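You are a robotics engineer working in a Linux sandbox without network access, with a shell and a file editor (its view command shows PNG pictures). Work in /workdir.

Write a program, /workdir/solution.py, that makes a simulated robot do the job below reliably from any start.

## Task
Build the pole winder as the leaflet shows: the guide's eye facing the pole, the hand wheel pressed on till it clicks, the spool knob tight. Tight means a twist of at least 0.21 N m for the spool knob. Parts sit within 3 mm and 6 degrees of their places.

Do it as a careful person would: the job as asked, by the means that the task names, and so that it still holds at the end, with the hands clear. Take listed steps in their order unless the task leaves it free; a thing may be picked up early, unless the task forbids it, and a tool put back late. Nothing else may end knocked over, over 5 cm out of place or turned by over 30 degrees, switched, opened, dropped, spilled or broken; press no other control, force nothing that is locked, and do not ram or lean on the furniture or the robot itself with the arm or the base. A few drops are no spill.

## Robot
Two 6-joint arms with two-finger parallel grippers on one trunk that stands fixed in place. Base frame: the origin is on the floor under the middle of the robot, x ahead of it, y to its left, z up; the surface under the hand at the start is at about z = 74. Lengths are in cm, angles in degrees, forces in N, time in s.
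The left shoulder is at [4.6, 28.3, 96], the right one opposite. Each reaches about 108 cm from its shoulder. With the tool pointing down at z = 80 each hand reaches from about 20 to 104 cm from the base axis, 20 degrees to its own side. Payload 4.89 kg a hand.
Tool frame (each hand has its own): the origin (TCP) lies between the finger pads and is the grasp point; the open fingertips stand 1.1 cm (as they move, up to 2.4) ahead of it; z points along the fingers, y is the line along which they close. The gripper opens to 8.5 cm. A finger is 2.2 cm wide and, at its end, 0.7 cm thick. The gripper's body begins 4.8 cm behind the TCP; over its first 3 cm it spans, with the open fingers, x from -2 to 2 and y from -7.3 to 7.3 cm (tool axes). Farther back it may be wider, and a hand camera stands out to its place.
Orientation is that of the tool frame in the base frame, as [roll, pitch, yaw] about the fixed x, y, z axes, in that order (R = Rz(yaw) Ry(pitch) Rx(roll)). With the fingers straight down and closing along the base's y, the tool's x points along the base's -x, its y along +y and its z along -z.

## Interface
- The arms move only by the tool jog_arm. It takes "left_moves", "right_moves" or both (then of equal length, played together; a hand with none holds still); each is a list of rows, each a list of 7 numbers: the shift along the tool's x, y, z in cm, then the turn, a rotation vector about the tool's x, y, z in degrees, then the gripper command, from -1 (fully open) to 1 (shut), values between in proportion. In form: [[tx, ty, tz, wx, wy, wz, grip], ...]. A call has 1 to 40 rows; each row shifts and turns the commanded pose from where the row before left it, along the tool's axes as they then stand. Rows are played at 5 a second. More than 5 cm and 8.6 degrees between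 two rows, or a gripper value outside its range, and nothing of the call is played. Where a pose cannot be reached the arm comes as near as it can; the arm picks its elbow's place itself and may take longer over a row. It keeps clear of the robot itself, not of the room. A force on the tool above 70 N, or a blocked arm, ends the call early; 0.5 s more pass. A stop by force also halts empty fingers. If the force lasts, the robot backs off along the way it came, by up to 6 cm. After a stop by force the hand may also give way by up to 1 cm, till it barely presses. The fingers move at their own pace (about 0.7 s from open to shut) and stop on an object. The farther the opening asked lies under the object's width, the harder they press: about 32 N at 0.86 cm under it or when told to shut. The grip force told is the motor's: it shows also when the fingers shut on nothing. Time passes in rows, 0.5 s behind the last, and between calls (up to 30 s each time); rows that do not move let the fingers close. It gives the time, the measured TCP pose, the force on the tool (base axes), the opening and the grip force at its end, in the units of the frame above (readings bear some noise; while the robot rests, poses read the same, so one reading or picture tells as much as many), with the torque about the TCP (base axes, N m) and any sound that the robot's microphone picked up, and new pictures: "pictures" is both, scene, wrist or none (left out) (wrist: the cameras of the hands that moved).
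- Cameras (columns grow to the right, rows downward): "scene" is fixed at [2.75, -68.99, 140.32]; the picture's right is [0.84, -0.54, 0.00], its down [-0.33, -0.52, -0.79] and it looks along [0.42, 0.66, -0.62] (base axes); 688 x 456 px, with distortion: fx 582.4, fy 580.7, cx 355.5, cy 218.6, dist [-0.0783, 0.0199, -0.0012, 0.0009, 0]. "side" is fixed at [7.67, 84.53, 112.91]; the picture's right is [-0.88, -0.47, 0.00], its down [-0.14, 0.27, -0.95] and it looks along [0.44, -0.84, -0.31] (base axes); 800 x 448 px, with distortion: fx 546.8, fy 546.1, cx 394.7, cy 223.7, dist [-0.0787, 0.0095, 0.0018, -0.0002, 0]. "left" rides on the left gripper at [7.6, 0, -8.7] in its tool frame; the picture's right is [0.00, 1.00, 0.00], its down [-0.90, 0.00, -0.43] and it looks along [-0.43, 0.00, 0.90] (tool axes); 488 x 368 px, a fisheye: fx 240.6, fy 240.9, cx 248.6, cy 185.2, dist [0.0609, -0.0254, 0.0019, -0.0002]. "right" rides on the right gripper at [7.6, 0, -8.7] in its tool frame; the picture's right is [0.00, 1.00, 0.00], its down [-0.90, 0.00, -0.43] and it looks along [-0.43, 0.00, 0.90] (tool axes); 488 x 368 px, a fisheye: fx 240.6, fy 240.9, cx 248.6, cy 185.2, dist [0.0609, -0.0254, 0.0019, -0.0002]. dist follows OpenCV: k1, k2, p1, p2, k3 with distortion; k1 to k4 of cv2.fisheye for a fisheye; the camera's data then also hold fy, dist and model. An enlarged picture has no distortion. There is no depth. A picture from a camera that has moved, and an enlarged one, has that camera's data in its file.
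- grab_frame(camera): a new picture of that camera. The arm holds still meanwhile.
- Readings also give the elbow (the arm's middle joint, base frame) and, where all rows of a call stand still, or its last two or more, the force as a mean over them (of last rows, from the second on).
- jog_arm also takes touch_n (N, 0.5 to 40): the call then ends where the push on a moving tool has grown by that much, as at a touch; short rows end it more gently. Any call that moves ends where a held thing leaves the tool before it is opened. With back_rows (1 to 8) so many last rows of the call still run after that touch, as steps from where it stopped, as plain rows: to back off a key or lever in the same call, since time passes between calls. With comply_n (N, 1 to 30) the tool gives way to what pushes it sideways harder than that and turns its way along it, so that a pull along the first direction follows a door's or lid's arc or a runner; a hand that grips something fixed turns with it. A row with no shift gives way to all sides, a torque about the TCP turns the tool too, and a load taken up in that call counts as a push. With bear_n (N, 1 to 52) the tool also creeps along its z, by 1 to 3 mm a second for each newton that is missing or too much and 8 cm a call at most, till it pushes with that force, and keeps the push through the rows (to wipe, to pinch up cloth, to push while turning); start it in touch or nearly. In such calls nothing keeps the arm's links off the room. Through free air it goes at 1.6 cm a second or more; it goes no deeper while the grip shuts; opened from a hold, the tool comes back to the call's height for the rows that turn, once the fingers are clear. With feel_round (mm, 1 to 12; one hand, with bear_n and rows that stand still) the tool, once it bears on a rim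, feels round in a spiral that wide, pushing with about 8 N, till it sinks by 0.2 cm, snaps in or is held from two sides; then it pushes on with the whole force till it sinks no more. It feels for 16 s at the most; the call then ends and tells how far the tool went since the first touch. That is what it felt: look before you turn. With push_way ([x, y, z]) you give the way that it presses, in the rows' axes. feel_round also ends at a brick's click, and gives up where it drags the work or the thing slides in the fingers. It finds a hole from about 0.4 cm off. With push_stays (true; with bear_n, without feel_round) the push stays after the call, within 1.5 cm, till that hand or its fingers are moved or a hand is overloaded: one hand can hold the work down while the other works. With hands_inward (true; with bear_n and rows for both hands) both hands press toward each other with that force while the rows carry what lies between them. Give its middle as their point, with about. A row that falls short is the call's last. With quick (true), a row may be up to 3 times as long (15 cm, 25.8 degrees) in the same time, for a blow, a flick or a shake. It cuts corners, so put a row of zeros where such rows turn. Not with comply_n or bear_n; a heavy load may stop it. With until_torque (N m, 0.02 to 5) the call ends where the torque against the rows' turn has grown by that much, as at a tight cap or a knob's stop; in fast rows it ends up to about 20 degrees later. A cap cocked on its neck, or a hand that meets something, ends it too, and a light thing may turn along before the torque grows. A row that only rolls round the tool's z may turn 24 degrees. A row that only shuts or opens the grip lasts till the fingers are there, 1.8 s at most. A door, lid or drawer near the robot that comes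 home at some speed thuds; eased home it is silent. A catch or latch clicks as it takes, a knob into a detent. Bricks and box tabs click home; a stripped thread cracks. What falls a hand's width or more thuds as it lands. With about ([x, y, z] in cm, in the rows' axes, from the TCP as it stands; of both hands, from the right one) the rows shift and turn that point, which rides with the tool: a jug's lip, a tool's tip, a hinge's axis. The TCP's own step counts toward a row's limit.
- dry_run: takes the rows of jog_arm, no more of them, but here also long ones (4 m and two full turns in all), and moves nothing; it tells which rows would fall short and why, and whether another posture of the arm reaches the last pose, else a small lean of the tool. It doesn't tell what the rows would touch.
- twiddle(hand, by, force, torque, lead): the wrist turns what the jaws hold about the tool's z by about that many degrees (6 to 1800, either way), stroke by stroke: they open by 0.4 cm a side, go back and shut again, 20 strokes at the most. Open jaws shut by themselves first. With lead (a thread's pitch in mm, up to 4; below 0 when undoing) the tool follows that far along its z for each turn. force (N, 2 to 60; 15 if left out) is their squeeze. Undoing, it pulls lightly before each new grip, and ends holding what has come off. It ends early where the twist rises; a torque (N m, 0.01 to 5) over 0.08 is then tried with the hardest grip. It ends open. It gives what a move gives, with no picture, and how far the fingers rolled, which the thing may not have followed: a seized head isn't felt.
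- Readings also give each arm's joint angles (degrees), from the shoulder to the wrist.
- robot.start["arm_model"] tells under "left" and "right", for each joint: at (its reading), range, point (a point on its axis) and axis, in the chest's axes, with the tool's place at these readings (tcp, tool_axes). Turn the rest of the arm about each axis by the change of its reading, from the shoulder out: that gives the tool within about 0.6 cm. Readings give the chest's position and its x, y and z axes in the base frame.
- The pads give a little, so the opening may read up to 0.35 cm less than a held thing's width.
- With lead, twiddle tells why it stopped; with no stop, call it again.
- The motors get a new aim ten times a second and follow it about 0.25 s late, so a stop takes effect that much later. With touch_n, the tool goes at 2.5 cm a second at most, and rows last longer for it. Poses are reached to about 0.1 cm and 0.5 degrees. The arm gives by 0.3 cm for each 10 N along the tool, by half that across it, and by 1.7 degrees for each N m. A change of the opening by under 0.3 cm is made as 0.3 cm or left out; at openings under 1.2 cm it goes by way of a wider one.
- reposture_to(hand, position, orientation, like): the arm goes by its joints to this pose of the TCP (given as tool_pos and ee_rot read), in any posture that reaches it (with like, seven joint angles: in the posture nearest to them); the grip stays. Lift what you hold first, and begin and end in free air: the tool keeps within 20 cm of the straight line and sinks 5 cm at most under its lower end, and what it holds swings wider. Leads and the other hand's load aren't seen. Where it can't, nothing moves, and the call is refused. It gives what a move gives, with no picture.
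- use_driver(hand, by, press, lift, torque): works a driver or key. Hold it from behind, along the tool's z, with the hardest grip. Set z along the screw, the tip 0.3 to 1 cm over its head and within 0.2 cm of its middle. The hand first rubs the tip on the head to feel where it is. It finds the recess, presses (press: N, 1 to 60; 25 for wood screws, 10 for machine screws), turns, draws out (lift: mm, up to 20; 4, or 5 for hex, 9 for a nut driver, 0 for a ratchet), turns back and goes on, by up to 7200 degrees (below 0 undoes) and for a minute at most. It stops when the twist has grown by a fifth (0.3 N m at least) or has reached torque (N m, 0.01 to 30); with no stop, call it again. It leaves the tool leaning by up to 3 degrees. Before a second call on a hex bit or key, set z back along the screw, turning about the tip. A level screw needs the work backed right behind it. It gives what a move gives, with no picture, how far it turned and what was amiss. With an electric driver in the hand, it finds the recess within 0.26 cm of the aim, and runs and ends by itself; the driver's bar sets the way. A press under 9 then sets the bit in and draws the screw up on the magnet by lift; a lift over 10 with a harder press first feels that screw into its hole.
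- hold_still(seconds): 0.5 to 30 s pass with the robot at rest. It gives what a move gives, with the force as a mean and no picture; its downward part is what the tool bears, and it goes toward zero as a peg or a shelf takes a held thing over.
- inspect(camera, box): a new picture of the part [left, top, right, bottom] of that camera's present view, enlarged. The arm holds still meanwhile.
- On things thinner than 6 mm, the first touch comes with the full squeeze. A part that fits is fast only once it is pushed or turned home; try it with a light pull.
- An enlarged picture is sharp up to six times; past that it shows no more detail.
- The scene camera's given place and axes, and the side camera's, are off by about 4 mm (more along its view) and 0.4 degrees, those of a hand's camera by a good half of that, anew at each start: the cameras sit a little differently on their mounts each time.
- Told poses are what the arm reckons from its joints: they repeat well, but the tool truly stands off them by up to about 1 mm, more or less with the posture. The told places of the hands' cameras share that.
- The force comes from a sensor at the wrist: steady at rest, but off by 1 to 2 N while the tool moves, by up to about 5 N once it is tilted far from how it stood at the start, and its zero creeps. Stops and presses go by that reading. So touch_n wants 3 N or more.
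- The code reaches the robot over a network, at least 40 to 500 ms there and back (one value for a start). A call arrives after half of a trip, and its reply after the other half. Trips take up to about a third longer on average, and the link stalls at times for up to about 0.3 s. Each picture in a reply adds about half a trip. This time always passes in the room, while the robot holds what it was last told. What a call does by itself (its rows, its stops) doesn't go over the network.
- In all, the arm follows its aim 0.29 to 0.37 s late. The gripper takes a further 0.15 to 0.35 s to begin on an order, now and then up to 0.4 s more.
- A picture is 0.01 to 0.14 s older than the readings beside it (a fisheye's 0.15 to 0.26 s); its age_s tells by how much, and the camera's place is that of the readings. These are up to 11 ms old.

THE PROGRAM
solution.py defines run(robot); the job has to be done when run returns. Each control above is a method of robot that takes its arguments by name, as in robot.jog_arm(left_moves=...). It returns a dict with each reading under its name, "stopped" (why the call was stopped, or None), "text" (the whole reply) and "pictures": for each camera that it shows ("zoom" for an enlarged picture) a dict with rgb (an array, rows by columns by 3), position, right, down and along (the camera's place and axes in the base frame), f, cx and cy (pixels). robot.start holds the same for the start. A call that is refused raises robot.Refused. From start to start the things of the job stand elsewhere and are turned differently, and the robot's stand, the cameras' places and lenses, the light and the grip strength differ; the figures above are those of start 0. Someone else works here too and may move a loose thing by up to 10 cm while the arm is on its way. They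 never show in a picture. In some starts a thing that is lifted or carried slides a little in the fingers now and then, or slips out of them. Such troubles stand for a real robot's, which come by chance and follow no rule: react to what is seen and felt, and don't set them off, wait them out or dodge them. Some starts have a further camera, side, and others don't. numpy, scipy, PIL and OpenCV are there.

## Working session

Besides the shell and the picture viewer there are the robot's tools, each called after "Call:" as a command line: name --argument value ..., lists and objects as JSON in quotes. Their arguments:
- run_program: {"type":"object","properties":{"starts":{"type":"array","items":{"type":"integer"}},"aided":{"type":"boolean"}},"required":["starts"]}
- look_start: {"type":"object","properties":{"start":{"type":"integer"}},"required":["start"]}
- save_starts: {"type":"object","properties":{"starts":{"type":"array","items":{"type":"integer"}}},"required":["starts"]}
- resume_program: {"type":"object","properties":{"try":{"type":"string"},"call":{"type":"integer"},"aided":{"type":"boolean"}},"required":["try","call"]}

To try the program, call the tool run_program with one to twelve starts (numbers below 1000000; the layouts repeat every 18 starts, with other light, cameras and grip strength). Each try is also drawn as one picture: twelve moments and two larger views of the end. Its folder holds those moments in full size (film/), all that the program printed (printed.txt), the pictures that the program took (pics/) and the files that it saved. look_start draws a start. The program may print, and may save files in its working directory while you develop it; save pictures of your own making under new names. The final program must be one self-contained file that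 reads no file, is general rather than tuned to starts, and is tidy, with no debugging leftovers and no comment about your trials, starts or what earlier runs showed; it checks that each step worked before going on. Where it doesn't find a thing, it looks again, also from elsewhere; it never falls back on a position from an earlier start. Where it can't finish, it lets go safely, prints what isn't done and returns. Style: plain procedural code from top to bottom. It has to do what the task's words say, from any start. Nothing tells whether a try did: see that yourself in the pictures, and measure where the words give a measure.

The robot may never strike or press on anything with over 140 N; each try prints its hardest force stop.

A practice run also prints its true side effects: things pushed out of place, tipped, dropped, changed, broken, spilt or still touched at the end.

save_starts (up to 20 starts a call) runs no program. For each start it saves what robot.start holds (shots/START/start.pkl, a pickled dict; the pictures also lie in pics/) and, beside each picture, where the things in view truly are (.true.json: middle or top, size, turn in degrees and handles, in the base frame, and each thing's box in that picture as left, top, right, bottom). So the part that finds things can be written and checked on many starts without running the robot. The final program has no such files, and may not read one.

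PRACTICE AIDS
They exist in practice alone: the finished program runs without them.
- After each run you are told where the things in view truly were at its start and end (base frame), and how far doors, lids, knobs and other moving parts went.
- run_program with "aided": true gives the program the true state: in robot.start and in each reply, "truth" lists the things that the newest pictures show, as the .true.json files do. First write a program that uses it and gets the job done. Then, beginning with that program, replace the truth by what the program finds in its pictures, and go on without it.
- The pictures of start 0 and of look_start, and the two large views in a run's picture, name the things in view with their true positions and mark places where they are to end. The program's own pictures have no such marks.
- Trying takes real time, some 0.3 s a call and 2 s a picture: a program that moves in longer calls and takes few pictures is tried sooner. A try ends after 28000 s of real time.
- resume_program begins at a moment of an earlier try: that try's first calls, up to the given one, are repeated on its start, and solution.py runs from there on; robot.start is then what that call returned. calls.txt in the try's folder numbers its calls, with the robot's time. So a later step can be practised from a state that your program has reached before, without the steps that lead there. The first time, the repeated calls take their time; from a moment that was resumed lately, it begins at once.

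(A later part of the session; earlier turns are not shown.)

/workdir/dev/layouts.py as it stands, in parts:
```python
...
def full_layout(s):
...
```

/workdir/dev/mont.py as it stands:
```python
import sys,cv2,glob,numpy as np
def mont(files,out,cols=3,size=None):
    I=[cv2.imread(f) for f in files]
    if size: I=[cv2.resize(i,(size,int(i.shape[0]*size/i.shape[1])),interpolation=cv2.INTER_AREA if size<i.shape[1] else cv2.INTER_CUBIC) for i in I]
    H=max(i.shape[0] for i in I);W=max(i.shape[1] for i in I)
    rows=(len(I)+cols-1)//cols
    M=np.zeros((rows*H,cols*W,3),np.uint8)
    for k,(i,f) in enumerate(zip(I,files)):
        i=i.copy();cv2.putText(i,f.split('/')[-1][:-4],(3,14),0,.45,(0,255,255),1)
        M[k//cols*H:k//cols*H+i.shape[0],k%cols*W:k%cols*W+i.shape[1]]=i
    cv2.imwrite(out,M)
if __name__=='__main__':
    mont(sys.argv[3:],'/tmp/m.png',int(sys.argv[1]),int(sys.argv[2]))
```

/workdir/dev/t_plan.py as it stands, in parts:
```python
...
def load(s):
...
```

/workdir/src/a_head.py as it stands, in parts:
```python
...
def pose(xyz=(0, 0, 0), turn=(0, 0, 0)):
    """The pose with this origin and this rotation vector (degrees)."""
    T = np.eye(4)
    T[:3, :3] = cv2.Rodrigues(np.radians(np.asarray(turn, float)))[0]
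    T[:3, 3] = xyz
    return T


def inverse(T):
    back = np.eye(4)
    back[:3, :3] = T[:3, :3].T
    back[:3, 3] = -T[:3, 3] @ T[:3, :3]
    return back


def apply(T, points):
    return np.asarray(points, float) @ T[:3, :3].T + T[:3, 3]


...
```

Call:
run_program --starts '[0]' --aided true

```text
start 0: the program ran to its end; ended at 635 s after 213 calls; force stops 0; side effects: none; picture: runs/010_start0/film.png
truly, at the start (base frame, cm): winder base middle [47.5, 1.0, 79.8], turned -90.0 degrees; drip pan middle [62.3, -6.7, 75.9], turned 93.0 degrees; upright middle [58.0, -21.0, 80.3], turned 170.0 degrees; bearing middle [48.8, -18.3, 76.0], turned 115.0 degrees; keeper middle [41.5, -20.0, 75.6], turned -90.0 degrees; upright middle [44.3, -28.9, 80.3], turned -99.0 degrees; bearing middle [49.3, -34.4, 76.0], turned 42.0 degrees; keeper middle [53.5, -40.1, 75.6], turned -109.0 degrees; wrapped pole middle [60.8, 27.3, 77.9], turned 0.0 degrees; felt brake pad middle [42.0, 38.1, 75.4], turned -136.0 degrees; twine spool middle [52.0, 31.2, 77.6], turned 59.0 degrees; twine guide middle [48.5, 23.5, 79.3], turned -90.0 degrees; hand wheel middle [41.5, -36.0, 76.3], turned -90.0 degrees; spool knob middle [53.4, 40.9, 75.7], turned -128.0 degrees; pole rest middle [60.5, 28.0, 75.7], turned -90.0 degrees; winder leaflet middle [80.0, -7.2, 87.3], turned -96.0 degrees
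truly, at the end (base frame, cm): winder base middle [47.5, 0.7, 79.8], turned -91.0 degrees; drip pan middle [51.0, 0.7, 78.5], turned -91.0 degrees; upright middle [50.9, -10.8, 81.1], turned 89.0 degrees; bearing middle [50.9, -10.8, 84.4], turned 89.0 degrees; keeper middle [51.2, 12.2, 86.2], turned 89.0 degrees; upright middle [51.2, 12.2, 81.1], turned 89.0 degrees; bearing middle [51.1, 12.2, 84.4], turned -91.0 degrees; keeper middle [50.9, -10.8, 86.2], turned 89.0 degrees; wrapped pole middle [51.0, 1.6, 84.8], turned 179.0 degrees; felt brake pad middle [42.0, 38.1, 75.4], turned -136.0 degrees; twine spool middle [52.0, 31.2, 77.6], turned 59.0 degrees; twine guide middle [48.5, 23.5, 79.3], turned -90.0 degrees; hand wheel middle [41.5, -36.0, 76.3], turned -90.0 degrees; spool knob middle [53.4, 40.9, 75.7], turned -128.0 degrees
Not done: wheel, pad, spool, knob, guide
```

```bash
cd /workdir; cut -c1-230 runs/010_start0/log.txt; cat runs/010_start0/texts.txt | cut -c1-300 | head
```

```text
  1     2    . l  {} pos [ 67.67  22.04 109.97] F [-0. -0. -0.] w 8.53  {"left joints allow a turn about the tool's z of": [180.0, -170.0]}
  2     4    . r  {} pos [ 62.34 -35.1  109.99] F [-0. -0. -0.] w 8.53  {"right joints allow a turn about the tool's z of": [180.0, -160.0]}
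  3     7    . r  {} pos [ 42.02 -50.06 111.99] F [-1. -0.  0.] w 8.53  {"right joints allow a turn about the tool's z of": [200.0, -140.0]}
  4     9    . l  {} pos [ 62.33  13.98 115.27] F [0. 0. 0.] w 8.53  {"left joints allow a turn about the tool's z of": [180.0, -160.0]}
  5     9 detect base q 0.80/0.58 [47.3  1.1 79.8] tilt 0  1s
  6    14    . l  {} pos [ 42.1   50.12 112.08] F [ 0. -0.  0.] w 8.53  {"left joints allow a turn about the tool's z of": [140.0, -200.0]}
  7    17    . r  {} pos [ 53.65 -26.84 115.21] F [-0. -0. -0.] w 8.53  {"right joints allow a turn about the tool's z of": [170.0, -170.0]}
  9    20    . r  {} pos [ 42.01 -50.05 111.94] F [-0.  0.  0.] w 8.53  {"right joints allow a turn about the tool's z of": [200.0, -140.0]}
 10    23    . l  {} pos [ 53.69  29.13 115.22] F [0. 0. 0.] w 8.53  {"left joints allow a turn about the tool's z of": [170.0, -170.0]}
 11    23 detect board q 0.50/0.34 [50.4  1.3 73.6] tilt 0  0s
 12    27    . l  {} pos [ 53.57   1.15 103.75] F [0. 0. 0.] w 8.53  {"left joints allow a turn about the tool's z of": [200.0, -140.0]}
 14    30    . l  {} pos [53.77 21.91 93.63] F [ 0. -2.  0.] w 8.53  {"left joints allow a turn about the tool's z of": [140.0, -200.0]}
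 16    36    . l  {} pos [ 42.09 -16.65  97.02] F [0. 1. 0.] w 8.53  {"left joints allow a turn about the tool's z of": [260.0, -80.0]}
 18    40    . l  {} pos [ 59.99  -1.02 101.36] F [0. 1. 0.] w 8.53  {"left joints allow a turn about the tool's z of": [300.0, -40.0]}
 20    45    . l  {} pos [ 42.12  50.05 111.86] F [0. 0. 0.] w 8.53  {"left joints allow a turn about the tool's z of": [140.0, -210.0]}
 21    50    . r  {} pos [ 53.74   1.16 103.67] F [-0. -1. -0.] w 8.53  {"right joints allow a turn about the tool's z of": [140.0, -200.0]}
 23    53    . r  {} pos [30.49  1.05 98.6 ] F [-1.  2.  0.] w 8.53  {"right joints allow a turn about the tool's z of": [120.0, -220.0]}
 25    58    . r  {} pos [ 60.22 -12.08  97.09] F [-1. -1. -3.] w 8.53  {"right joints allow a turn about the tool's z of": [260.0, -90.0]}
 27    63    . r  {} pos [ 49.36  13.68 101.33] F [ 1. -1.  0.] w 8.53  {"right joints allow a turn about the tool's z of": [320.0, -20.0]}
 28    63 calibrate 0.76 8 74.94 [-0.12  0.14  0.04 -0.03  0.02 -0.2 ] [-0.09 -0.12 -0.69 -0.01 -0.    0.  ]
 29    71    . r  {} pos [ 42.04 -50.06 111.97] F [ 0. -0.  0.] w 8.53  {"right joints allow a turn about the tool's z of": [210.0, -140.0]}
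 30    74    . l  {} pos [ 56.42  33.28 107.33] F [-0.  0.  0.] w 8.53  {"left joints allow a turn about the tool's z of": [170.0, -180.0]}
 32    77    . l  {} pos [ 56.48  12.3  107.17] F [0. 1. 0.] w 8.53  {"left joints allow a turn about the tool's z of": [190.0, -150.0]}
 34    81    . l  {} pos [ 42.12  49.99 111.93] F [ 0.  0. -0.] w 8.53  {"left joints allow a turn about the tool's z of": [140.0, -210.0]}
 35    85    . r  {} pos [ 56.62  -9.8  107.4 ] F [ 0. -1. -0.] w 8.53  {"right joints allow a turn about the tool's z of": [150.0, -190.0]}
 37    88    . r  {} pos [ 56.54 -30.72 107.24] F [-0. -0. -1.] w 8.53  {"right joints allow a turn about the tool's z of": [170.0, -170.0]}
 38    88 detect pole q 0.57/0.18 [60.9 28.8 77.8] tilt 90  7s
 38    88 detect upright 1 q 0.76/0.66 [ 44.3 -28.9  80.3] tilt 0  5s
 38    88 detect upright 2 q 0.66/0.13 [ 58.  -21.   80.3] tilt 0  5s
 38    88 detect spool q 0.77/0.07 [52.  31.2 77.7] tilt 0  2s
 38    88 detect wheel q 0.68/0.15 [ 41.4 -36.1  76.3] tilt 0  2s
 38    88 detect keeper 1 q 0.73/0.66 [ 41.5 -20.   75.6] tilt 0  1s
 38    88 detect keeper 2 q 0.66/0.03 [ 53.5 -40.1  75.6] tilt 0  2s
 38    88 detect pan q 0.68/0.34 [62.3 -6.6 75.9] tilt 0  3s
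 38    88 detect bearing 1 q 0.59/0.22 [ 49.3 -34.4  76. ] tilt 0  3s
 38    88 detect bearing 2 q 0.25/0.22 [ 61.6 -14.1  76. ] tilt 0  4s
 38    88 detect pad q 0.90/0.03 [42.  38.  75.4] tilt 0  3s
 38    88 detect knob q 0.77/0.06 [53.5 41.2 75.2] tilt 17  3s
 38    88 detect guide q 0.52/0.11 [48.5 23.5 78.4] tilt 0  2s
 39   121    . r  {} pos [ 41.97 -50.   112.06] F [ 0. -0.  0.] w 8.53  {"right joints allow a turn about the tool's z of": [200.0, -140.0]}
 40   125    . l  {} pos [34.13 18.86 99.12] F [-0.  0.  1.] w 8.53  {"left joints allow a turn about the tool's z of": [200.0, -140.0]}
 42   128    . l  {} pos [34.17 -2.22 99.22] F [-0.  1.  0.] w 8.53  {"left joints allow a turn about the tool's z of": [230.0, -120.0]}
 44   132    . l  {} pos [ 42.24  49.95 112.04] F [ 0.  0. -0.] w 8.53  {"left joints allow a turn about the tool's z of": [140.0, -200.0]}
 45   138    . r  {} pos [43.42 10.92 99.28] F [1. 1. 1.] w 8.53  {"right joints allow a turn about the tool's z of": [90.0, -260.0]}
 47   140    . r  {} pos [ 43.5  -10.2   99.17] F [1. 1. 2.] w 8.53  {"right joints allow a turn about the tool's z of": [100.0, -240.0]}
 48   140 detect bearing 2 q 0.21/0.18 [63.4 -0.1 76. ] tilt 0  5s
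 49   149    . r  {} pos [ 41.91 -49.97 112.07] F [ 0.  0. -0.] w 8.53  {"right joints allow a turn about the tool's z of": [200.0, -140.0]}
 50   151    . l  {} pos [ 49.02  51.91 106.94] F [ 0. -0. -0.] w 8.53 stopped in row 7 (left hand): the arm was blocked (forearm on something outside); the commanded pose is now the measured one {"left joints allow a turn about t
 50   151   travel failed left [56.51 57.17 95.62] (np.float64(14.553904509465896), np.float64(24.11246965577696))
 51   154    . l  {} pos [ 52.75  52.03 108.59] F [ 0. -0. -0.] w 8.53 stopped in row 4 (left hand): the arm was blocked (forearm on something outside); the commanded pose is now the measured one {"left joints allow a turn about t
 51   154   travel failed left [67.39 54.11 92.1 ] (np.float64(22.143821789126616), np.float64(33.95987197689919))
 52   156    . l  {} pos [67.63 50.75 95.6 ] F [ 0. -1.  0.] w 8.53  {"left joints allow a turn about the tool's z of": [100.0, -240.0], 'hardest press of base, trunk or arm so far': '82 N', 'stops so far': 2}
 54   159    . l  {} pos [56.46 36.22 95.64] F [ 0. -1. -0.] w 8.53  {"left joints allow a turn about the tool's z of": [130.0, -220.0], 'hardest press of base, trunk or arm so far': '82 N', 'stops so far': 2}
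 56   163    . l  {} pos [ 42.08  50.06 111.93] F [0. 0. 0.] w 8.53  {"left joints allow a turn about the tool's z of": [140.0, -210.0], 'hardest press of base, trunk or arm so far': '82 N', 'stops so far': 2}
 57   166    . r  {} pos [ 56.49 -33.61  95.59] F [-2.  0. -4.] w 8.53  {"right joints allow a turn about the tool's z of": [210.0, -130.0], 'hardest press of base, trunk or arm so far': '82 N', 'stops so far': 2}
 59   169    . r  {} pos [ 56.47 -54.68  95.7 ] F [-1.  0. -4.] w 8.53  {"right joints allow a turn about the tool's z of": [230.0, -110.0], 'hardest press of base, trunk or arm so far': '82 N', 'stops so far': 2}
 60   169 detect bearing 2 q 0.27/0.22 [63.5  0.3 74.7] tilt 19 fallen 51s
 61   203    . r  {} pos [ 41.94 -50.09 112.01] F [ 0. -1. -1.] w 8.53  {"right joints allow a turn about the tool's z of": [210.0, -140.0], 'hardest press of base, trunk or arm so far': '82 N', 'stops so far': 2}
 61   203 PLAN upright 1 ('right', 'w', 5.6, 'cost 0.4', 'tilt 0', '') 1s
 62   208    . r  {} pos [ 44.35 -28.92  92.32] F [-0. -1.  0.] w 6.84  {"right joints allow a turn about the tool's z of": [250.0, -90.0], 'hardest press of base, trunk or arm so far': '82 N', 'stops so far': 2}
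 63   208   last_look True q 0.88 [ 0.08 -0.   -0.01  0.02 -0.03 -0.1 ]
 64   212    . r  {'touch_n': 10} pos [ 44.26 -28.85  87.37] F [-0. -0.  0.] w 6.84  {"right joints allow a turn about the tool's z of": [250.0, -90.0], 'hardest press of base, trunk or arm so far': '82 N', 'stops so far': 2}
 65   215    . r  {'touch_n': 7} pos [ 44.29 -28.85  83.3 ] F [-0. -0.  0.] w 6.8  {"right joints allow a turn about the tool's z of": [250.0, -90.0], 'hardest press of base, trunk or arm so far': '82 N', 'stops so far': 2}
 66   217    . r  {} pos [ 44.37 -28.89  83.31] F [-0. -1.  0.] w 5.6  {"right joints allow a turn about the tool's z of": [250.0, -90.0], 'hardest press of base, trunk or arm so far': '82 N', 'stops so far': 2}
 66   217   close_on True w 5.6 31.2 [ 0.03 -0.05  0.03 -0.23  0.2  -0.42]
 67   220    . r  {} pos [ 44.25 -28.84  89.31] F [-0. -0. -2.] w 5.6  {"right joints allow a turn about the tool's z of": [250.0, -90.0], 'hardest press of base, trunk or arm so far': '82 N', 'stops so far': 2}
 68   226    . r  {} pos [51.08 12.49 87.24] F [ 0. -0. -1.] w 5.6  {"right joints allow a turn about the tool's z of": [40.0, -300.0], 'hardest press of base, trunk or arm so far': '82 N', 'stops so far': 2}
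 69   226   travel failed left [37.86 -1.51 91.28] (np.float64(55.734871850716175), np.float64(169.50507159942927))
 69   226   travel failed left [37.63  1.79 94.8 ] (np.float64(51.43074758462836), np.float64(149.56940628482363))
 70   230    . l  {} pos [57.38 28.51 94.81] F [ 0. -1.  0.] w 8.53  {"left joints allow a turn about the tool's z of": [130.0, -210.0], 'hardest press of base, trunk or arm so far': '82 N', 'stops so far': 2}
 71   230   refit base True q 0.73 [-0.03  0.02  0.06  0.01 -0.09  0.09]
 71   230   sight True q 0.73 slip [ 0.13  0.03 -0.03  0.02 -0.68 -0.02] reg [ 0.05 -0.05 -0.07] [-0.01  0.01 -0.02] w 5.6
 72   233    . r  {'touch_n': 10} pos [51.11 12.51 86.21] F [-0. -0. -1.] w 5.6  {"right joints allow a turn about the tool's z of": [40.0, -300.0], 'hardest press of base, trunk or arm so far': '82 N', 'stops so far': 2}
 73   237    . r  {'touch_n': 8} pos [51.1  12.42 84.14] F [-1. -1. -0.] w 5.6 stopped in row 17 (right hand): the force on the tool changed by as much as was asked; the commanded pose now lies on the row's line, as far along as t
 74   254    . r  {'bear_n': 12, 'feel_round': 3} pos [51.08 12.36 83.97] F [ 3. -3.  6.] w 5.6  {"right joints allow a turn about the tool's z of": [40.0, -300.0], 'the right tool went since the first touch': [-0.03, -0.06, -0.15
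 75   256    . r  {'touch_n': 8} pos [51.05 12.39 83.98] F [ 1. -1.  0.] w 5.6 stopped in row 5 (right hand): the force on the tool changed by as much as was asked; the commanded pose now lies on the row's line, as far along as th
 75   256   slide_in True [ 0.05  0.01  0.12  0.28 -0.13 -1.41]
 76   258    . r  {} pos [51.05 12.39 83.99] F [ 0. -0. -0.] w 6.84  {"right joints allow a turn about the tool's z of": [40.0, -300.0], 'hardest press of base, trunk or arm so far': '82 N', 'stops so far': 2}
 77   260    . r  {} pos [51.01 12.37 88.96] F [ 0. -0. -1.] w 6.84  {"right joints allow a turn about the tool's z of": [40.0, -300.0], 'hardest press of base, trunk or arm so far': '82 N', 'stops so far': 2}
 79   260   refit upright 1 True q 0.78 [ 0.11  0.04  0.23 -0.01 -0.74 -0.7 ]
 79   260 DONE upright 1
 80   264    . l  {} pos [ 42.03  49.95 111.99] F [0. 0. 0.] w 8.53  {"left joints allow a turn about the tool's z of": [140.0, -200.0], 'hardest press of base, trunk or arm so far': '82 N', 'stops so far': 2}
 81   270    . r  {} pos [ 41.95 -50.01 111.97] F [ 0. -0. -0.] w 6.84  {"right joints allow a turn about the tool's z of": [200.0, -140.0], 'hardest press of base, trunk or arm so far': '82 N', 'stops so far': 2}
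 81   270 PLAN upright 2 ('right', 'w', 5.6, 'cost 0.3', 'tilt 0', '') 1s
 82   274    . r  {} pos [ 58.13 -21.02  92.37] F [ 0. -1. -0.] w 6.84  {"right joints allow a turn about the tool's z of": [150.0, -190.0], 'hardest press of base, trunk or arm so far': '82 N', 'stops so far': 2}
 83   274   last_look True q 0.92 [ 0.03 -0.04 -0.    0.02  0.05  0.38]
 84   278    . r  {'touch_n': 10} pos [ 58.03 -20.97  87.27] F [ 0. -0.  0.] w 6.84  {"right joints allow a turn about the tool's z of": [150.0, -190.0], 'hardest press of base, trunk or arm so far': '82 N', 'stops so far': 2}
 85   281    . r  {'touch_n': 7} pos [ 57.93 -20.95  83.3 ] F [-0. -0.  0.] w 6.84  {"right joints allow a turn about the tool's z of": [150.0, -190.0], 'hardest press of base, trunk or arm so far': '82 N', 'stops so far': 2}
 86   283    . r  {} pos [ 57.93 -20.95  83.31] F [-0. -0.  0.] w 5.6  {"right joints allow a turn about the tool's z of": [150.0, -190.0], 'hardest press of base, trunk or arm so far': '82 N', 'stops so far': 2}
 86   283   close_on True w 5.6 31.8 [ 0.06 -0.02  0.01  0.09 -0.09 -0.1 ]
 87   286    . r  {} pos [ 57.97 -21.04  89.28] F [-0. -1. -2.] w 5.6  {"right joints allow a turn about the tool's z of": [150.0, -190.0], 'hardest press of base, trunk or arm so far': '82 N', 'stops so far': 2}
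 88   290    . r  {} pos [ 51.07 -10.37  87.41] F [-0.  0. -1.] w 5.6  {"right joints allow a turn about the tool's z of": [60.0, -280.0], 'hardest press of base, trunk or arm so far': '82 N', 'stops so far': 2}
 90   294    . l  {} pos [57.37  5.63 94.8 ] F [-0. -1.  0.] w 8.53  {"left joints allow a turn about the tool's z of": [170.0, -170.0], 'hardest press of base, trunk or arm so far': '82 N', 'stops so far': 2}
 91   294   refit base True q 0.85 [ 0.11 -0.15  0.02  0.01 -0.01 -0.11]
 91   294   sight True q 0.76 slip [ 0.01  0.04 -0.03 -0.03 -0.22  0.03] reg [ 0.05 -0.01 -0.  ] [-0.02  0.07  0.07] w 5.6
 92   297    . r  {'touch_n': 10} pos [ 50.97 -10.57  86.18] F [-0. -0. -0.] w 5.6  {"right joints allow a turn about the tool's z of": [60.0, -280.0], 'hardest press of base, trunk or arm so far': '82 N', 'stops so far': 2}
 93   301    . r  {'touch_n': 8} pos [ 51.01 -10.58  84.15] F [-0. -1.  1.] w 5.6 stopped in row 16 (right hand): the force on the tool changed by as much as was asked; the commanded pose now lies on the row's line, as far along a
 94   318    . r  {'bear_n': 12, 'feel_round': 3} pos [ 50.91 -10.45  84.  ] F [ 2. -8.  7.] w 5.6  {"right joints allow a turn about the tool's z of": [60.0, -280.0], 'the right tool went since the first touch': [-0.1, 0.12, -0.1
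 94   318   slide_in True [-0.01 -0.03  0.09  0.11 -0.75 -1.54]
 95   319    . r  {} pos [ 50.9  -10.43  84.  ] F [ 2. -5.  5.] w 5.6  {"right joints allow a turn about the tool's z of": [60.0, -280.0], 'hardest press of base, trunk or arm so far': '82 N', 'stops so far': 2}
 96   322    . r  {} pos [ 50.9  -10.44  84.01] F [-0. -0. -1.] w 6.84  {"right joints allow a turn about the tool's z of": [60.0, -280.0], 'hardest press of base, trunk or arm so far': '82 N', 'stops so far': 2}
 97   324    . r  {} pos [ 50.74 -10.24  88.8 ] F [ 0. -0. -0.] w 6.84  {"right joints allow a turn about the tool's z of": [60.0, -280.0], 'hardest press of base, trunk or arm so far': '82 N', 'stops so far': 2}
 99   324   refit upright 2 True q 0.80 [ 0.19 -0.03  0.13  0.02 -0.6  -0.62]
 99   324 DONE upright 2
100   329    . l  {} pos [ 42.03  50.01 111.98] F [-0.  0.  0.] w 8.53  {"left joints allow a turn about the tool's z of": [140.0, -200.0], 'hardest press of base, trunk or arm so far': '82 N', 'stops so far': 2}
< truncated lines 107-152 >
....  1.  0.] w 8.53  {"left joints allow a turn about the tool's z of": [300.0, -40.0], 'hardest press of base, trunk or arm so far': '82 N', 'stops so far': 2}
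140   437 detect bearing 2 q 0.55/0.14 [ 48.9 -18.3  76. ] tilt 0  1s
141   443    . l  {} pos [ 41.95  49.98 112.07] F [ 0.  0. -0.] w 8.53  {"left joints allow a turn about the tool's z of": [140.0, -200.0], 'hardest press of base, trunk or arm so far': '82 N', 'stops so far': 2}
141   443 PLAN bearing 2 ('right', 'w', 2.94, 'cost 1.3', 'tilt 0', '') 0s
142   447    . r  {} pos [ 48.76 -18.44  86.59] F [ 0. -0. -0.] w 4.16  {"right joints allow a turn about the tool's z of": [180.0, -160.0], 'hardest press of base, trunk or arm so far': '82 N', 'stops so far': 2}
143   447   last_look True q 0.64 [ 0.04  0.03  0.01 -0.01  0.    0.25]
144   451    . r  {'touch_n': 10} pos [ 48.81 -18.21  81.69] F [-0. -0.  0.] w 4.16  {"right joints allow a turn about the tool's z of": [180.0, -160.0], 'hardest press of base, trunk or arm so far': '82 N', 'stops so far': 2}
145   454    . r  {'touch_n': 7} pos [ 48.8  -18.18  77.7 ] F [ 0. -0.  0.] w 4.16  {"right joints allow a turn about the tool's z of": [180.0, -160.0], 'hardest press of base, trunk or arm so far': '82 N', 'stops so far': 2}
146   456    . r  {} pos [ 48.8  -18.18  77.7 ] F [ 0. -0.  0.] w 2.96  {"right joints allow a turn about the tool's z of": [180.0, -160.0], 'hardest press of base, trunk or arm so far': '82 N', 'stops so far': 2}
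146   456   close_on True w 2.96 32.0 [-0.01  0.05  0.04 -0.2  -0.09  0.01]
147   459    . r  {} pos [ 48.8  -18.23  83.75] F [ 0. -0. -1.] w 2.96  {"right joints allow a turn about the tool's z of": [180.0, -160.0], 'hardest press of base, trunk or arm so far': '82 N', 'stops so far': 2}
148   462    . r  {} pos [ 50.94 -10.75  89.81] F [ 0. -0. -0.] w 2.96  {"right joints allow a turn about the tool's z of": [150.0, -190.0], 'hardest press of base, trunk or arm so far': '82 N', 'stops so far': 2}
150   467    . l  {} pos [ 62.64  -4.57 102.3 ] F [1. 1. 0.] w 8.53  {"left joints allow a turn about the tool's z of": [280.0, -60.0], 'hardest press of base, trunk or arm so far': '82 N', 'stops so far': 2}
151   467   refit base True q 0.83 [ 0.01 -0.02 -0.02 -0.02  0.03 -0.21]
151   467   refit upright 2 True q 0.82 [-0.1   0.01 -0.01 -0.01  0.07  0.31]
151   467   sight True q 0.62 slip [-0.01 -0.01 -0.01  0.02  0.14 -0.01] reg [ 0.04 -0.01 -0.05] [-0.06  0.   -0.07] w 2.96
152   470    . r  {'touch_n': 10} pos [ 50.94 -10.77  88.61] F [ 0. -0. -0.] w 2.96  {"right joints allow a turn about the tool's z of": [150.0, -190.0], 'hardest press of base, trunk or arm so far': '82 N', 'stops so far': 2}
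153   474    . r  {'touch_n': 8} pos [ 50.94 -10.79  86.11] F [ 0. -0.  1.] w 2.96 stopped in row 17 (right hand): the force on the tool changed by as much as was asked; the commanded pose now lies on the row's line, as far along 
153   474   slide_in True [ 0.   -0.02  0.18  0.22 -0.23 -0.32]
154   476    . r  {} pos [ 50.94 -10.79  86.11] F [ 0. -0.  0.] w 4.16  {"right joints allow a turn about the tool's z of": [150.0, -190.0], 'hardest press of base, trunk or arm so far': '82 N', 'stops so far': 2}
155   478    . r  {} pos [ 50.88 -10.79  91.09] F [ 0. -0. -1.] w 4.16  {"right joints allow a turn about the tool's z of": [150.0, -190.0], 'hardest press of base, trunk or arm so far': '82 N', 'stops so far': 2}
157   478   refit bearing 2 True q 0.78 [ 0.03  0.    0.14 -0.03 -0.65 -0.43]
157   478 DONE bearing 2
158   484    . l  {} pos [ 42.02  50.   111.95] F [ 0.  0. -0.] w 8.53  {"left joints allow a turn about the tool's z of": [140.0, -200.0], 'hardest press of base, trunk or arm so far': '82 N', 'stops so far': 2}
159   488    . r  {} pos [ 42.07 -49.97 112.  ] F [ 0. -0. -0.] w 4.16  {"right joints allow a turn about the tool's z of": [200.0, -140.0], 'hardest press of base, trunk or arm so far': '82 N', 'stops so far': 2}
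159   488 PLAN pole ('left', 'w', 5.0, 'cost 0.3', 'tilt 0', '') 3s
160   495    . l  {} pos [60.82 28.13 87.4 ] F [0. 0. 0.] w 6.24  {"left joints allow a turn about the tool's z of": [80.0, -260.0], 'hardest press of base, trunk or arm so far': '82 N', 'stops so far': 2}
161   495   last_look True q 0.79 [ 0.06  0.02  0.04 -0.3   0.11  0.  ]
162   499    . l  {'touch_n': 10} pos [60.83 28.34 82.28] F [0. 0. 0.] w 6.24  {"left joints allow a turn about the tool's z of": [80.0, -260.0], 'hardest press of base, trunk or arm so far': '82 N', 'stops so far': 2}
163   502    . l  {'touch_n': 7} pos [60.85 28.34 78.32] F [0. 0. 0.] w 6.24  {"left joints allow a turn about the tool's z of": [80.0, -260.0], 'hardest press of base, trunk or arm so far': '82 N', 'stops so far': 2}
164   504    . l  {} pos [60.85 28.34 78.35] F [0. 0. 0.] w 4.92  {"left joints allow a turn about the tool's z of": [80.0, -260.0], 'hardest press of base, trunk or arm so far': '82 N', 'stops so far': 2}
164   504   close_on True w 4.92 31.6 [ 0.02  0.02 -0.06  0.   -0.05 -0.1 ]
165   507    . l  {} pos [60.76 28.33 84.26] F [ 0.  0. -2.] w 4.92  {"left joints allow a turn about the tool's z of": [80.0, -260.0], 'hardest press of base, trunk or arm so far': '82 N', 'stops so far': 2}
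166   514    . l  {} pos [50.94  0.57 89.74] F [ 0.  0. -2.] w 4.92  {"left joints allow a turn about the tool's z of": [290.0, -50.0], 'hardest press of base, trunk or arm so far': '82 N', 'stops so far': 2}
168   518    . r  {} pos [ 37.8   -4.54 102.76] F [-1.  2. -0.] w 4.16  {"right joints allow a turn about the tool's z of": [90.0, -250.0], 'hardest press of base, trunk or arm so far': '82 N', 'stops so far': 2}
169   518   refit base True q 0.66 [-0.01 -0.05 -0.05  0.09  0.01  0.18]
169   518   sight True q 0.67 slip [ 0.02  0.02 -0.05 -0.    0.01  0.05] reg [-0.07  0.04 -0.07] [-0.02 -0.02  0.09] w 4.92
170   521    . l  {'touch_n': 10} pos [51.11  0.59 88.55] F [ 0.  0. -1.] w 4.92  {"left joints allow a turn about the tool's z of": [290.0, -50.0], 'hardest press of base, trunk or arm so far': '82 N', 'stops so far': 2}
171   526    . l  {'touch_n': 8} pos [51.03  0.59 85.24] F [-0.  0.  1.] w 4.92 stopped in row 21 (left hand): the force on the tool changed by as much as was asked; the commanded pose now lies on the row's line, as far along as t
171   526   slide_in True [ 0.04  0.01 -0.01  0.19  0.01 -0.11]
172   528    . l  {} pos [51.03  0.59 85.24] F [0. 0. 0.] w 6.24  {"left joints allow a turn about the tool's z of": [290.0, -50.0], 'hardest press of base, trunk or arm so far': '82 N', 'stops so far': 2}
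173   530    . l  {} pos [50.98  0.62 90.2 ] F [ 0.  0. -0.] w 6.28  {"left joints allow a turn about the tool's z of": [290.0, -50.0], 'hardest press of base, trunk or arm so far': '82 N', 'stops so far': 2}
175   530   refit pole True q 0.68 [0.03 0.04 0.03 0.14 0.15 0.  ]
175   530 DONE pole
176   535    . l  {} pos [ 41.95  49.93 112.  ] F [ 1.  0. -0.] w 6.24  {"left joints allow a turn about the tool's z of": [140.0, -200.0], 'hardest press of base, trunk or arm so far': '82 N', 'stops so far': 2}
177   539    . r  {} pos [ 42.01 -49.97 112.04] F [ 0. -0. -1.] w 4.16  {"right joints allow a turn about the tool's z of": [200.0, -140.0], 'hardest press of base, trunk or arm so far': '82 N', 'stops so far': 2}
177   539 PLAN keeper 1 ('right', 'w', 5.6, 'cost 2.1', 'tilt 0', '') 1s
178   544    . r  {} pos [ 41.63 -20.1   86.48] F [ 0. -1. -0.] w 6.77  {"right joints allow a turn about the tool's z of": [250.0, -90.0], 'hardest press of base, trunk or arm so far': '82 N', 'stops so far': 2}
179   544   last_look True q 0.92 [ 0.07 -0.02 -0.01 -0.   -0.    0.1 ]
180   548    . r  {'touch_n': 10} pos [ 41.55 -19.95  81.42] F [ 0. -1. -0.] w 6.77  {"right joints allow a turn about the tool's z of": [250.0, -90.0], 'hardest press of base, trunk or arm so far': '82 N', 'stops so far': 2}
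181   551    . r  {'touch_n': 7} pos [ 41.56 -19.94  77.5 ] F [ 0. -0. -0.] w 6.77  {"right joints allow a turn about the tool's z of": [250.0, -90.0], 'hardest press of base, trunk or arm so far': '82 N', 'stops so far': 2}
182   553    . r  {} pos [ 41.57 -19.94  77.51] F [-0. -1. -0.] w 5.6  {"right joints allow a turn about the tool's z of": [250.0, -90.0], 'hardest press of base, trunk or arm so far': '82 N', 'stops so far': 2}
182   553   close_on True w 5.6 31.8 [-0.02 -0.04 -0.04 -0.5   0.01 -0.13]
183   556    . r  {} pos [ 41.53 -19.96  83.52] F [ 0. -0. -1.] w 5.6  {"right joints allow a turn about the tool's z of": [250.0, -90.0], 'hardest press of base, trunk or arm so far': '82 N', 'stops so far': 2}
184   563    . r  {} pos [50.96 12.31 90.39] F [-0. -0. -1.] w 5.6  {"right joints allow a turn about the tool's z of": [40.0, -300.0], 'hardest press of base, trunk or arm so far': '82 N', 'stops so far': 2}
185   563   travel failed left [ 59.16   7.26 106.23] (np.float64(46.37855455662726), np.float64(81.9938478115725))
185   563   travel failed left [37.65  1.53 99.67] (np.float64(50.13690740090131), np.float64(149.74144018574987))
185   563   travel failed left [37.87 -1.77 96.15] (np.float64(54.23942637853512), np.float64(169.2995502892692))
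186   568    . l  {} pos [ 64.7   11.82 103.58] F [1. 1. 0.] w 6.24  {"left joints allow a turn about the tool's z of": [250.0, -90.0], 'hardest press of base, trunk or arm so far': '82 N', 'stops so far': 2}
187   568   refit base True q 0.79 [-0.    0.02 -0.01 -0.   -0.09 -0.22]
187   568   refit upright 1 True q 0.68 [ 0.02  0.04 -0.01  0.04  0.1  -0.01]
187   568   sight True q 0.85 slip [ 0.07  0.07  0.07  0.03 -0.01  0.  ] reg [ 0.02 -0.06 -0.12] [ 0.01 -0.    0.04] w 5.6
188   570    . r  {'touch_n': 10} pos [51.19 12.16 89.41] F [ 0. -0. -1.] w 5.6  {"right joints allow a turn about the tool's z of": [40.0, -300.0], 'hardest press of base, trunk or arm so far': '82 N', 'stops so far': 2}
189   574    . r  {'touch_n': 8} pos [51.15 12.25 88.19] F [ 0. -0.  1.] w 5.6 stopped in row 14 (right hand): the force on the tool changed by as much as was asked; the commanded pose now lies on the row's line, as far along as t
189   574   slide_in True [-0.07  0.01  0.12  0.3  -0.03 -0.33]
190   576    . r  {} pos [51.14 12.25 88.19] F [ 0. -0. -0.] w 6.84  {"right joints allow a turn about the tool's z of": [40.0, -300.0], 'hardest press of base, trunk or arm so far': '82 N', 'stops so far': 2}
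191   578    . r  {} pos [51.07 12.32 93.18] F [ 0. -0. -1.] w 6.84  {"right joints allow a turn about the tool's z of": [40.0, -300.0], 'hardest press of base, trunk or arm so far': '82 N', 'stops so far': 2}
193   578   refit keeper 1 True q 0.84 [ 0.01 -0.03 -0.07  0.02  1.04 -0.59]
193   578 DONE keeper 1
194   583    . l  {} pos [ 42.    49.97 111.95] F [0. 0. 0.] w 6.24  {"left joints allow a turn about the tool's z of": [140.0, -200.0], 'hardest press of base, trunk or arm so far': '82 N', 'stops so far': 2}
195   588    . r  {} pos [ 42.   -50.02 111.78] F [ 0. -0. -1.] w 6.84  {"right joints allow a turn about the tool's z of": [210.0, -140.0], 'hardest press of base, trunk or arm so far': '82 N', 'stops so far': 2}
195   588 PLAN keeper 2 ('right', 'w', 5.6, 'cost 2.1', 'tilt 0', '') 1s
196   592    . r  {} pos [ 53.49 -40.1   86.18] F [-0. -1. -0.] w 6.84  {"right joints allow a turn about the tool's z of": [260.0, -90.0], 'hardest press of base, trunk or arm so far': '82 N', 'stops so far': 2}
197   592   last_look True q 0.92 [ 0.1   0.01 -0.01 -0.    0.   -0.17]
198   596    . r  {'touch_n': 10} pos [ 53.52 -40.    81.19] F [-0. -1. -0.] w 6.84  {"right joints allow a turn about the tool's z of": [260.0, -90.0], 'hardest press of base, trunk or arm so far': '82 N', 'stops so far': 2}
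199   600    . r  {'touch_n': 7} pos [ 53.52 -40.01  77.1 ] F [ 0. -0. -0.] w 6.84  {"right joints allow a turn about the tool's z of": [260.0, -90.0], 'hardest press of base, trunk or arm so far': '82 N', 'stops so far': 2}
200   602    . r  {} pos [ 53.51 -40.01  77.11] F [ 0. -0. -0.] w 5.6  {"right joints allow a turn about the tool's z of": [260.0, -90.0], 'hardest press of base, trunk or arm so far': '82 N', 'stops so far': 2}
200   602   close_on True w 5.6 31.4 [-0.02  0.04  0.06  0.29 -0.11 -0.33]
201   604    . r  {} pos [ 53.53 -40.03  83.09] F [ 0. -0. -2.] w 5.6  {"right joints allow a turn about the tool's z of": [260.0, -90.0], 'hardest press of base, trunk or arm so far': '82 N', 'stops so far': 2}
202   611    . r  {} pos [ 50.84 -10.78  90.14] F [ 0. -1. -1.] w 5.6  {"right joints allow a turn about the tool's z of": [60.0, -280.0], 'hardest press of base, trunk or arm so far': '82 N', 'stops so far': 2}
204   615    . l  {} pos [48.33  6.28 99.62] F [-0. -2.  0.] w 6.24  {"left joints allow a turn about the tool's z of": [220.0, -130.0], 'hardest press of base, trunk or arm so far': '82 N', 'stops so far': 2}
205   615   refit base True q 0.63 [ 0.07 -0.02 -0.   -0.    0.    0.14]
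205   615   refit upright 2 True q 0.63 [-0.    0.12  0.04  0.02  0.02  0.59]
205   615   sight True q 0.87 slip [ 0.04  0.12  0.06 -0.08  0.11  0.08] reg [ 0.1  -0.06 -0.08] [-0.   -0.   -0.03] w 5.6
206   618    . r  {'touch_n': 10} pos [ 50.93 -10.86  89.01] F [-0. -0. -1.] w 5.6  {"right joints allow a turn about the tool's z of": [60.0, -280.0], 'hardest press of base, trunk or arm so far': '82 N', 'stops so far': 2}
207   622    . r  {'touch_n': 8} pos [ 50.86 -10.82  87.77] F [-0. -1.  4.] w 5.6  {"right joints allow a turn about the tool's z of": [60.0, -280.0], 'hardest press of base, trunk or arm so far': '82 N', 'stops so far': 2}
207   622   slide_in True [-0.03 -0.02  0.   -0.19 -0.07  0.2 ]
208   624    . r  {} pos [ 50.86 -10.83  87.78] F [ 0. -1. -1.] w 6.84  {"right joints allow a turn about the tool's z of": [60.0, -280.0], 'hardest press of base, trunk or arm so far': '82 N', 'stops so far': 2}
209   626    . r  {} pos [ 50.81 -10.84  92.55] F [-0. -1. -1.] w 6.84  {"right joints allow a turn about the tool's z of": [60.0, -280.0], 'hardest press of base, trunk or arm so far': '82 N', 'stops so far': 2}
211   626   refit keeper 2 True q 0.88 [-0.05 -0.06  0.07 -0.2   0.54 -0.08]
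211   626 DONE keeper 2
212   631    . l  {} pos [ 41.93  50.   111.91] F [ 0. -0.  0.] w 6.24  {"left joints allow a turn about the tool's z of": [140.0, -200.0], 'hardest press of base, trunk or arm so far': '82 N', 'stops so far': 2}
213   635    . r  {} pos [ 42.08 -49.96 111.96] F [ 0. -0. -1.] w 6.84  {"right joints allow a turn about the tool's z of": [200.0, -140.0], 'hardest press of base, trunk or arm so far': '82 N', 'stops so far': 2}
74 time: 254.3
left_tool_pos: [57.37, 28.5, 94.81]
left_ee_rot: [-127.8, -4.7, 173.5]
left_wrist_force: [0.0, -0.9, 0.3]
left_mean force: [-0.05, -0.87, 0.12]
left_moment: [0.13, -0.15, -0.06]
left_width: 8.53
left_gripper_force: 0.1
left_joint angles: [-19.7, 16.8, 0.0, 106.8, 90.7, 46.6, -37.3]
left_elbow: [17.79, 45.49, 136.71]
```

```bash
cd /workdir && ls runs/010_start0/film | head -30; python - <<'E'
import pickle,numpy as np,cv2
for f in 'src/a_head src/b_shapes dev/data dev/layouts'.split(): exec(open(f'{f}.py').read())
np.set_printoptions(precision=1,suppress=True)
def ray(p,u):
    K=np.array([[p['f'],0,p['cx']],[0,p['fy'],p['cy']],[0,0,1]]);x=cv2.undistortPoints(np.array([[u]],float),K,np.array(p['dist']))[0,0]
    return p['right']*x[0]+p['down']*x[1]+p['along']
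def B(s):
    b=[t for t in full_layout(s) if t['name']=='winder board'][0];T=pose(b['centre'],b['yaw']*Z)
    return T if T[0,1]>0 else T@pose(turn=180*Z)
for s,cam,u in((5,'scene',(81.6,324)),(1,'side',(280,417))):
    p=pickle.load(open(f'shots/{s}/start.pkl','rb'))['pictures'][cam];r=ray(p,u);P=p['position']-r*p['position'][2]/r[2]
    print(s,P,apply(inverse(B(s)),P))
E
python dev/mont.py 3 460 shots/{1,2,4,7,11,12}/pics/000_scene.png
```

```text
00_0s.png
01_20s.png
02_53s.png
03_71s.png
04_128s.png
05_159s.png
06_230s.png
07_286s.png
08_379s.png
09_447s.png
10_556s.png
11_635s.png
5 [-42.4  71.6   0. ] [-63.8 -83.6 -74.4]
1 [54.9 72.4  0. ] [-66.4 -20.1 -74.4]
```

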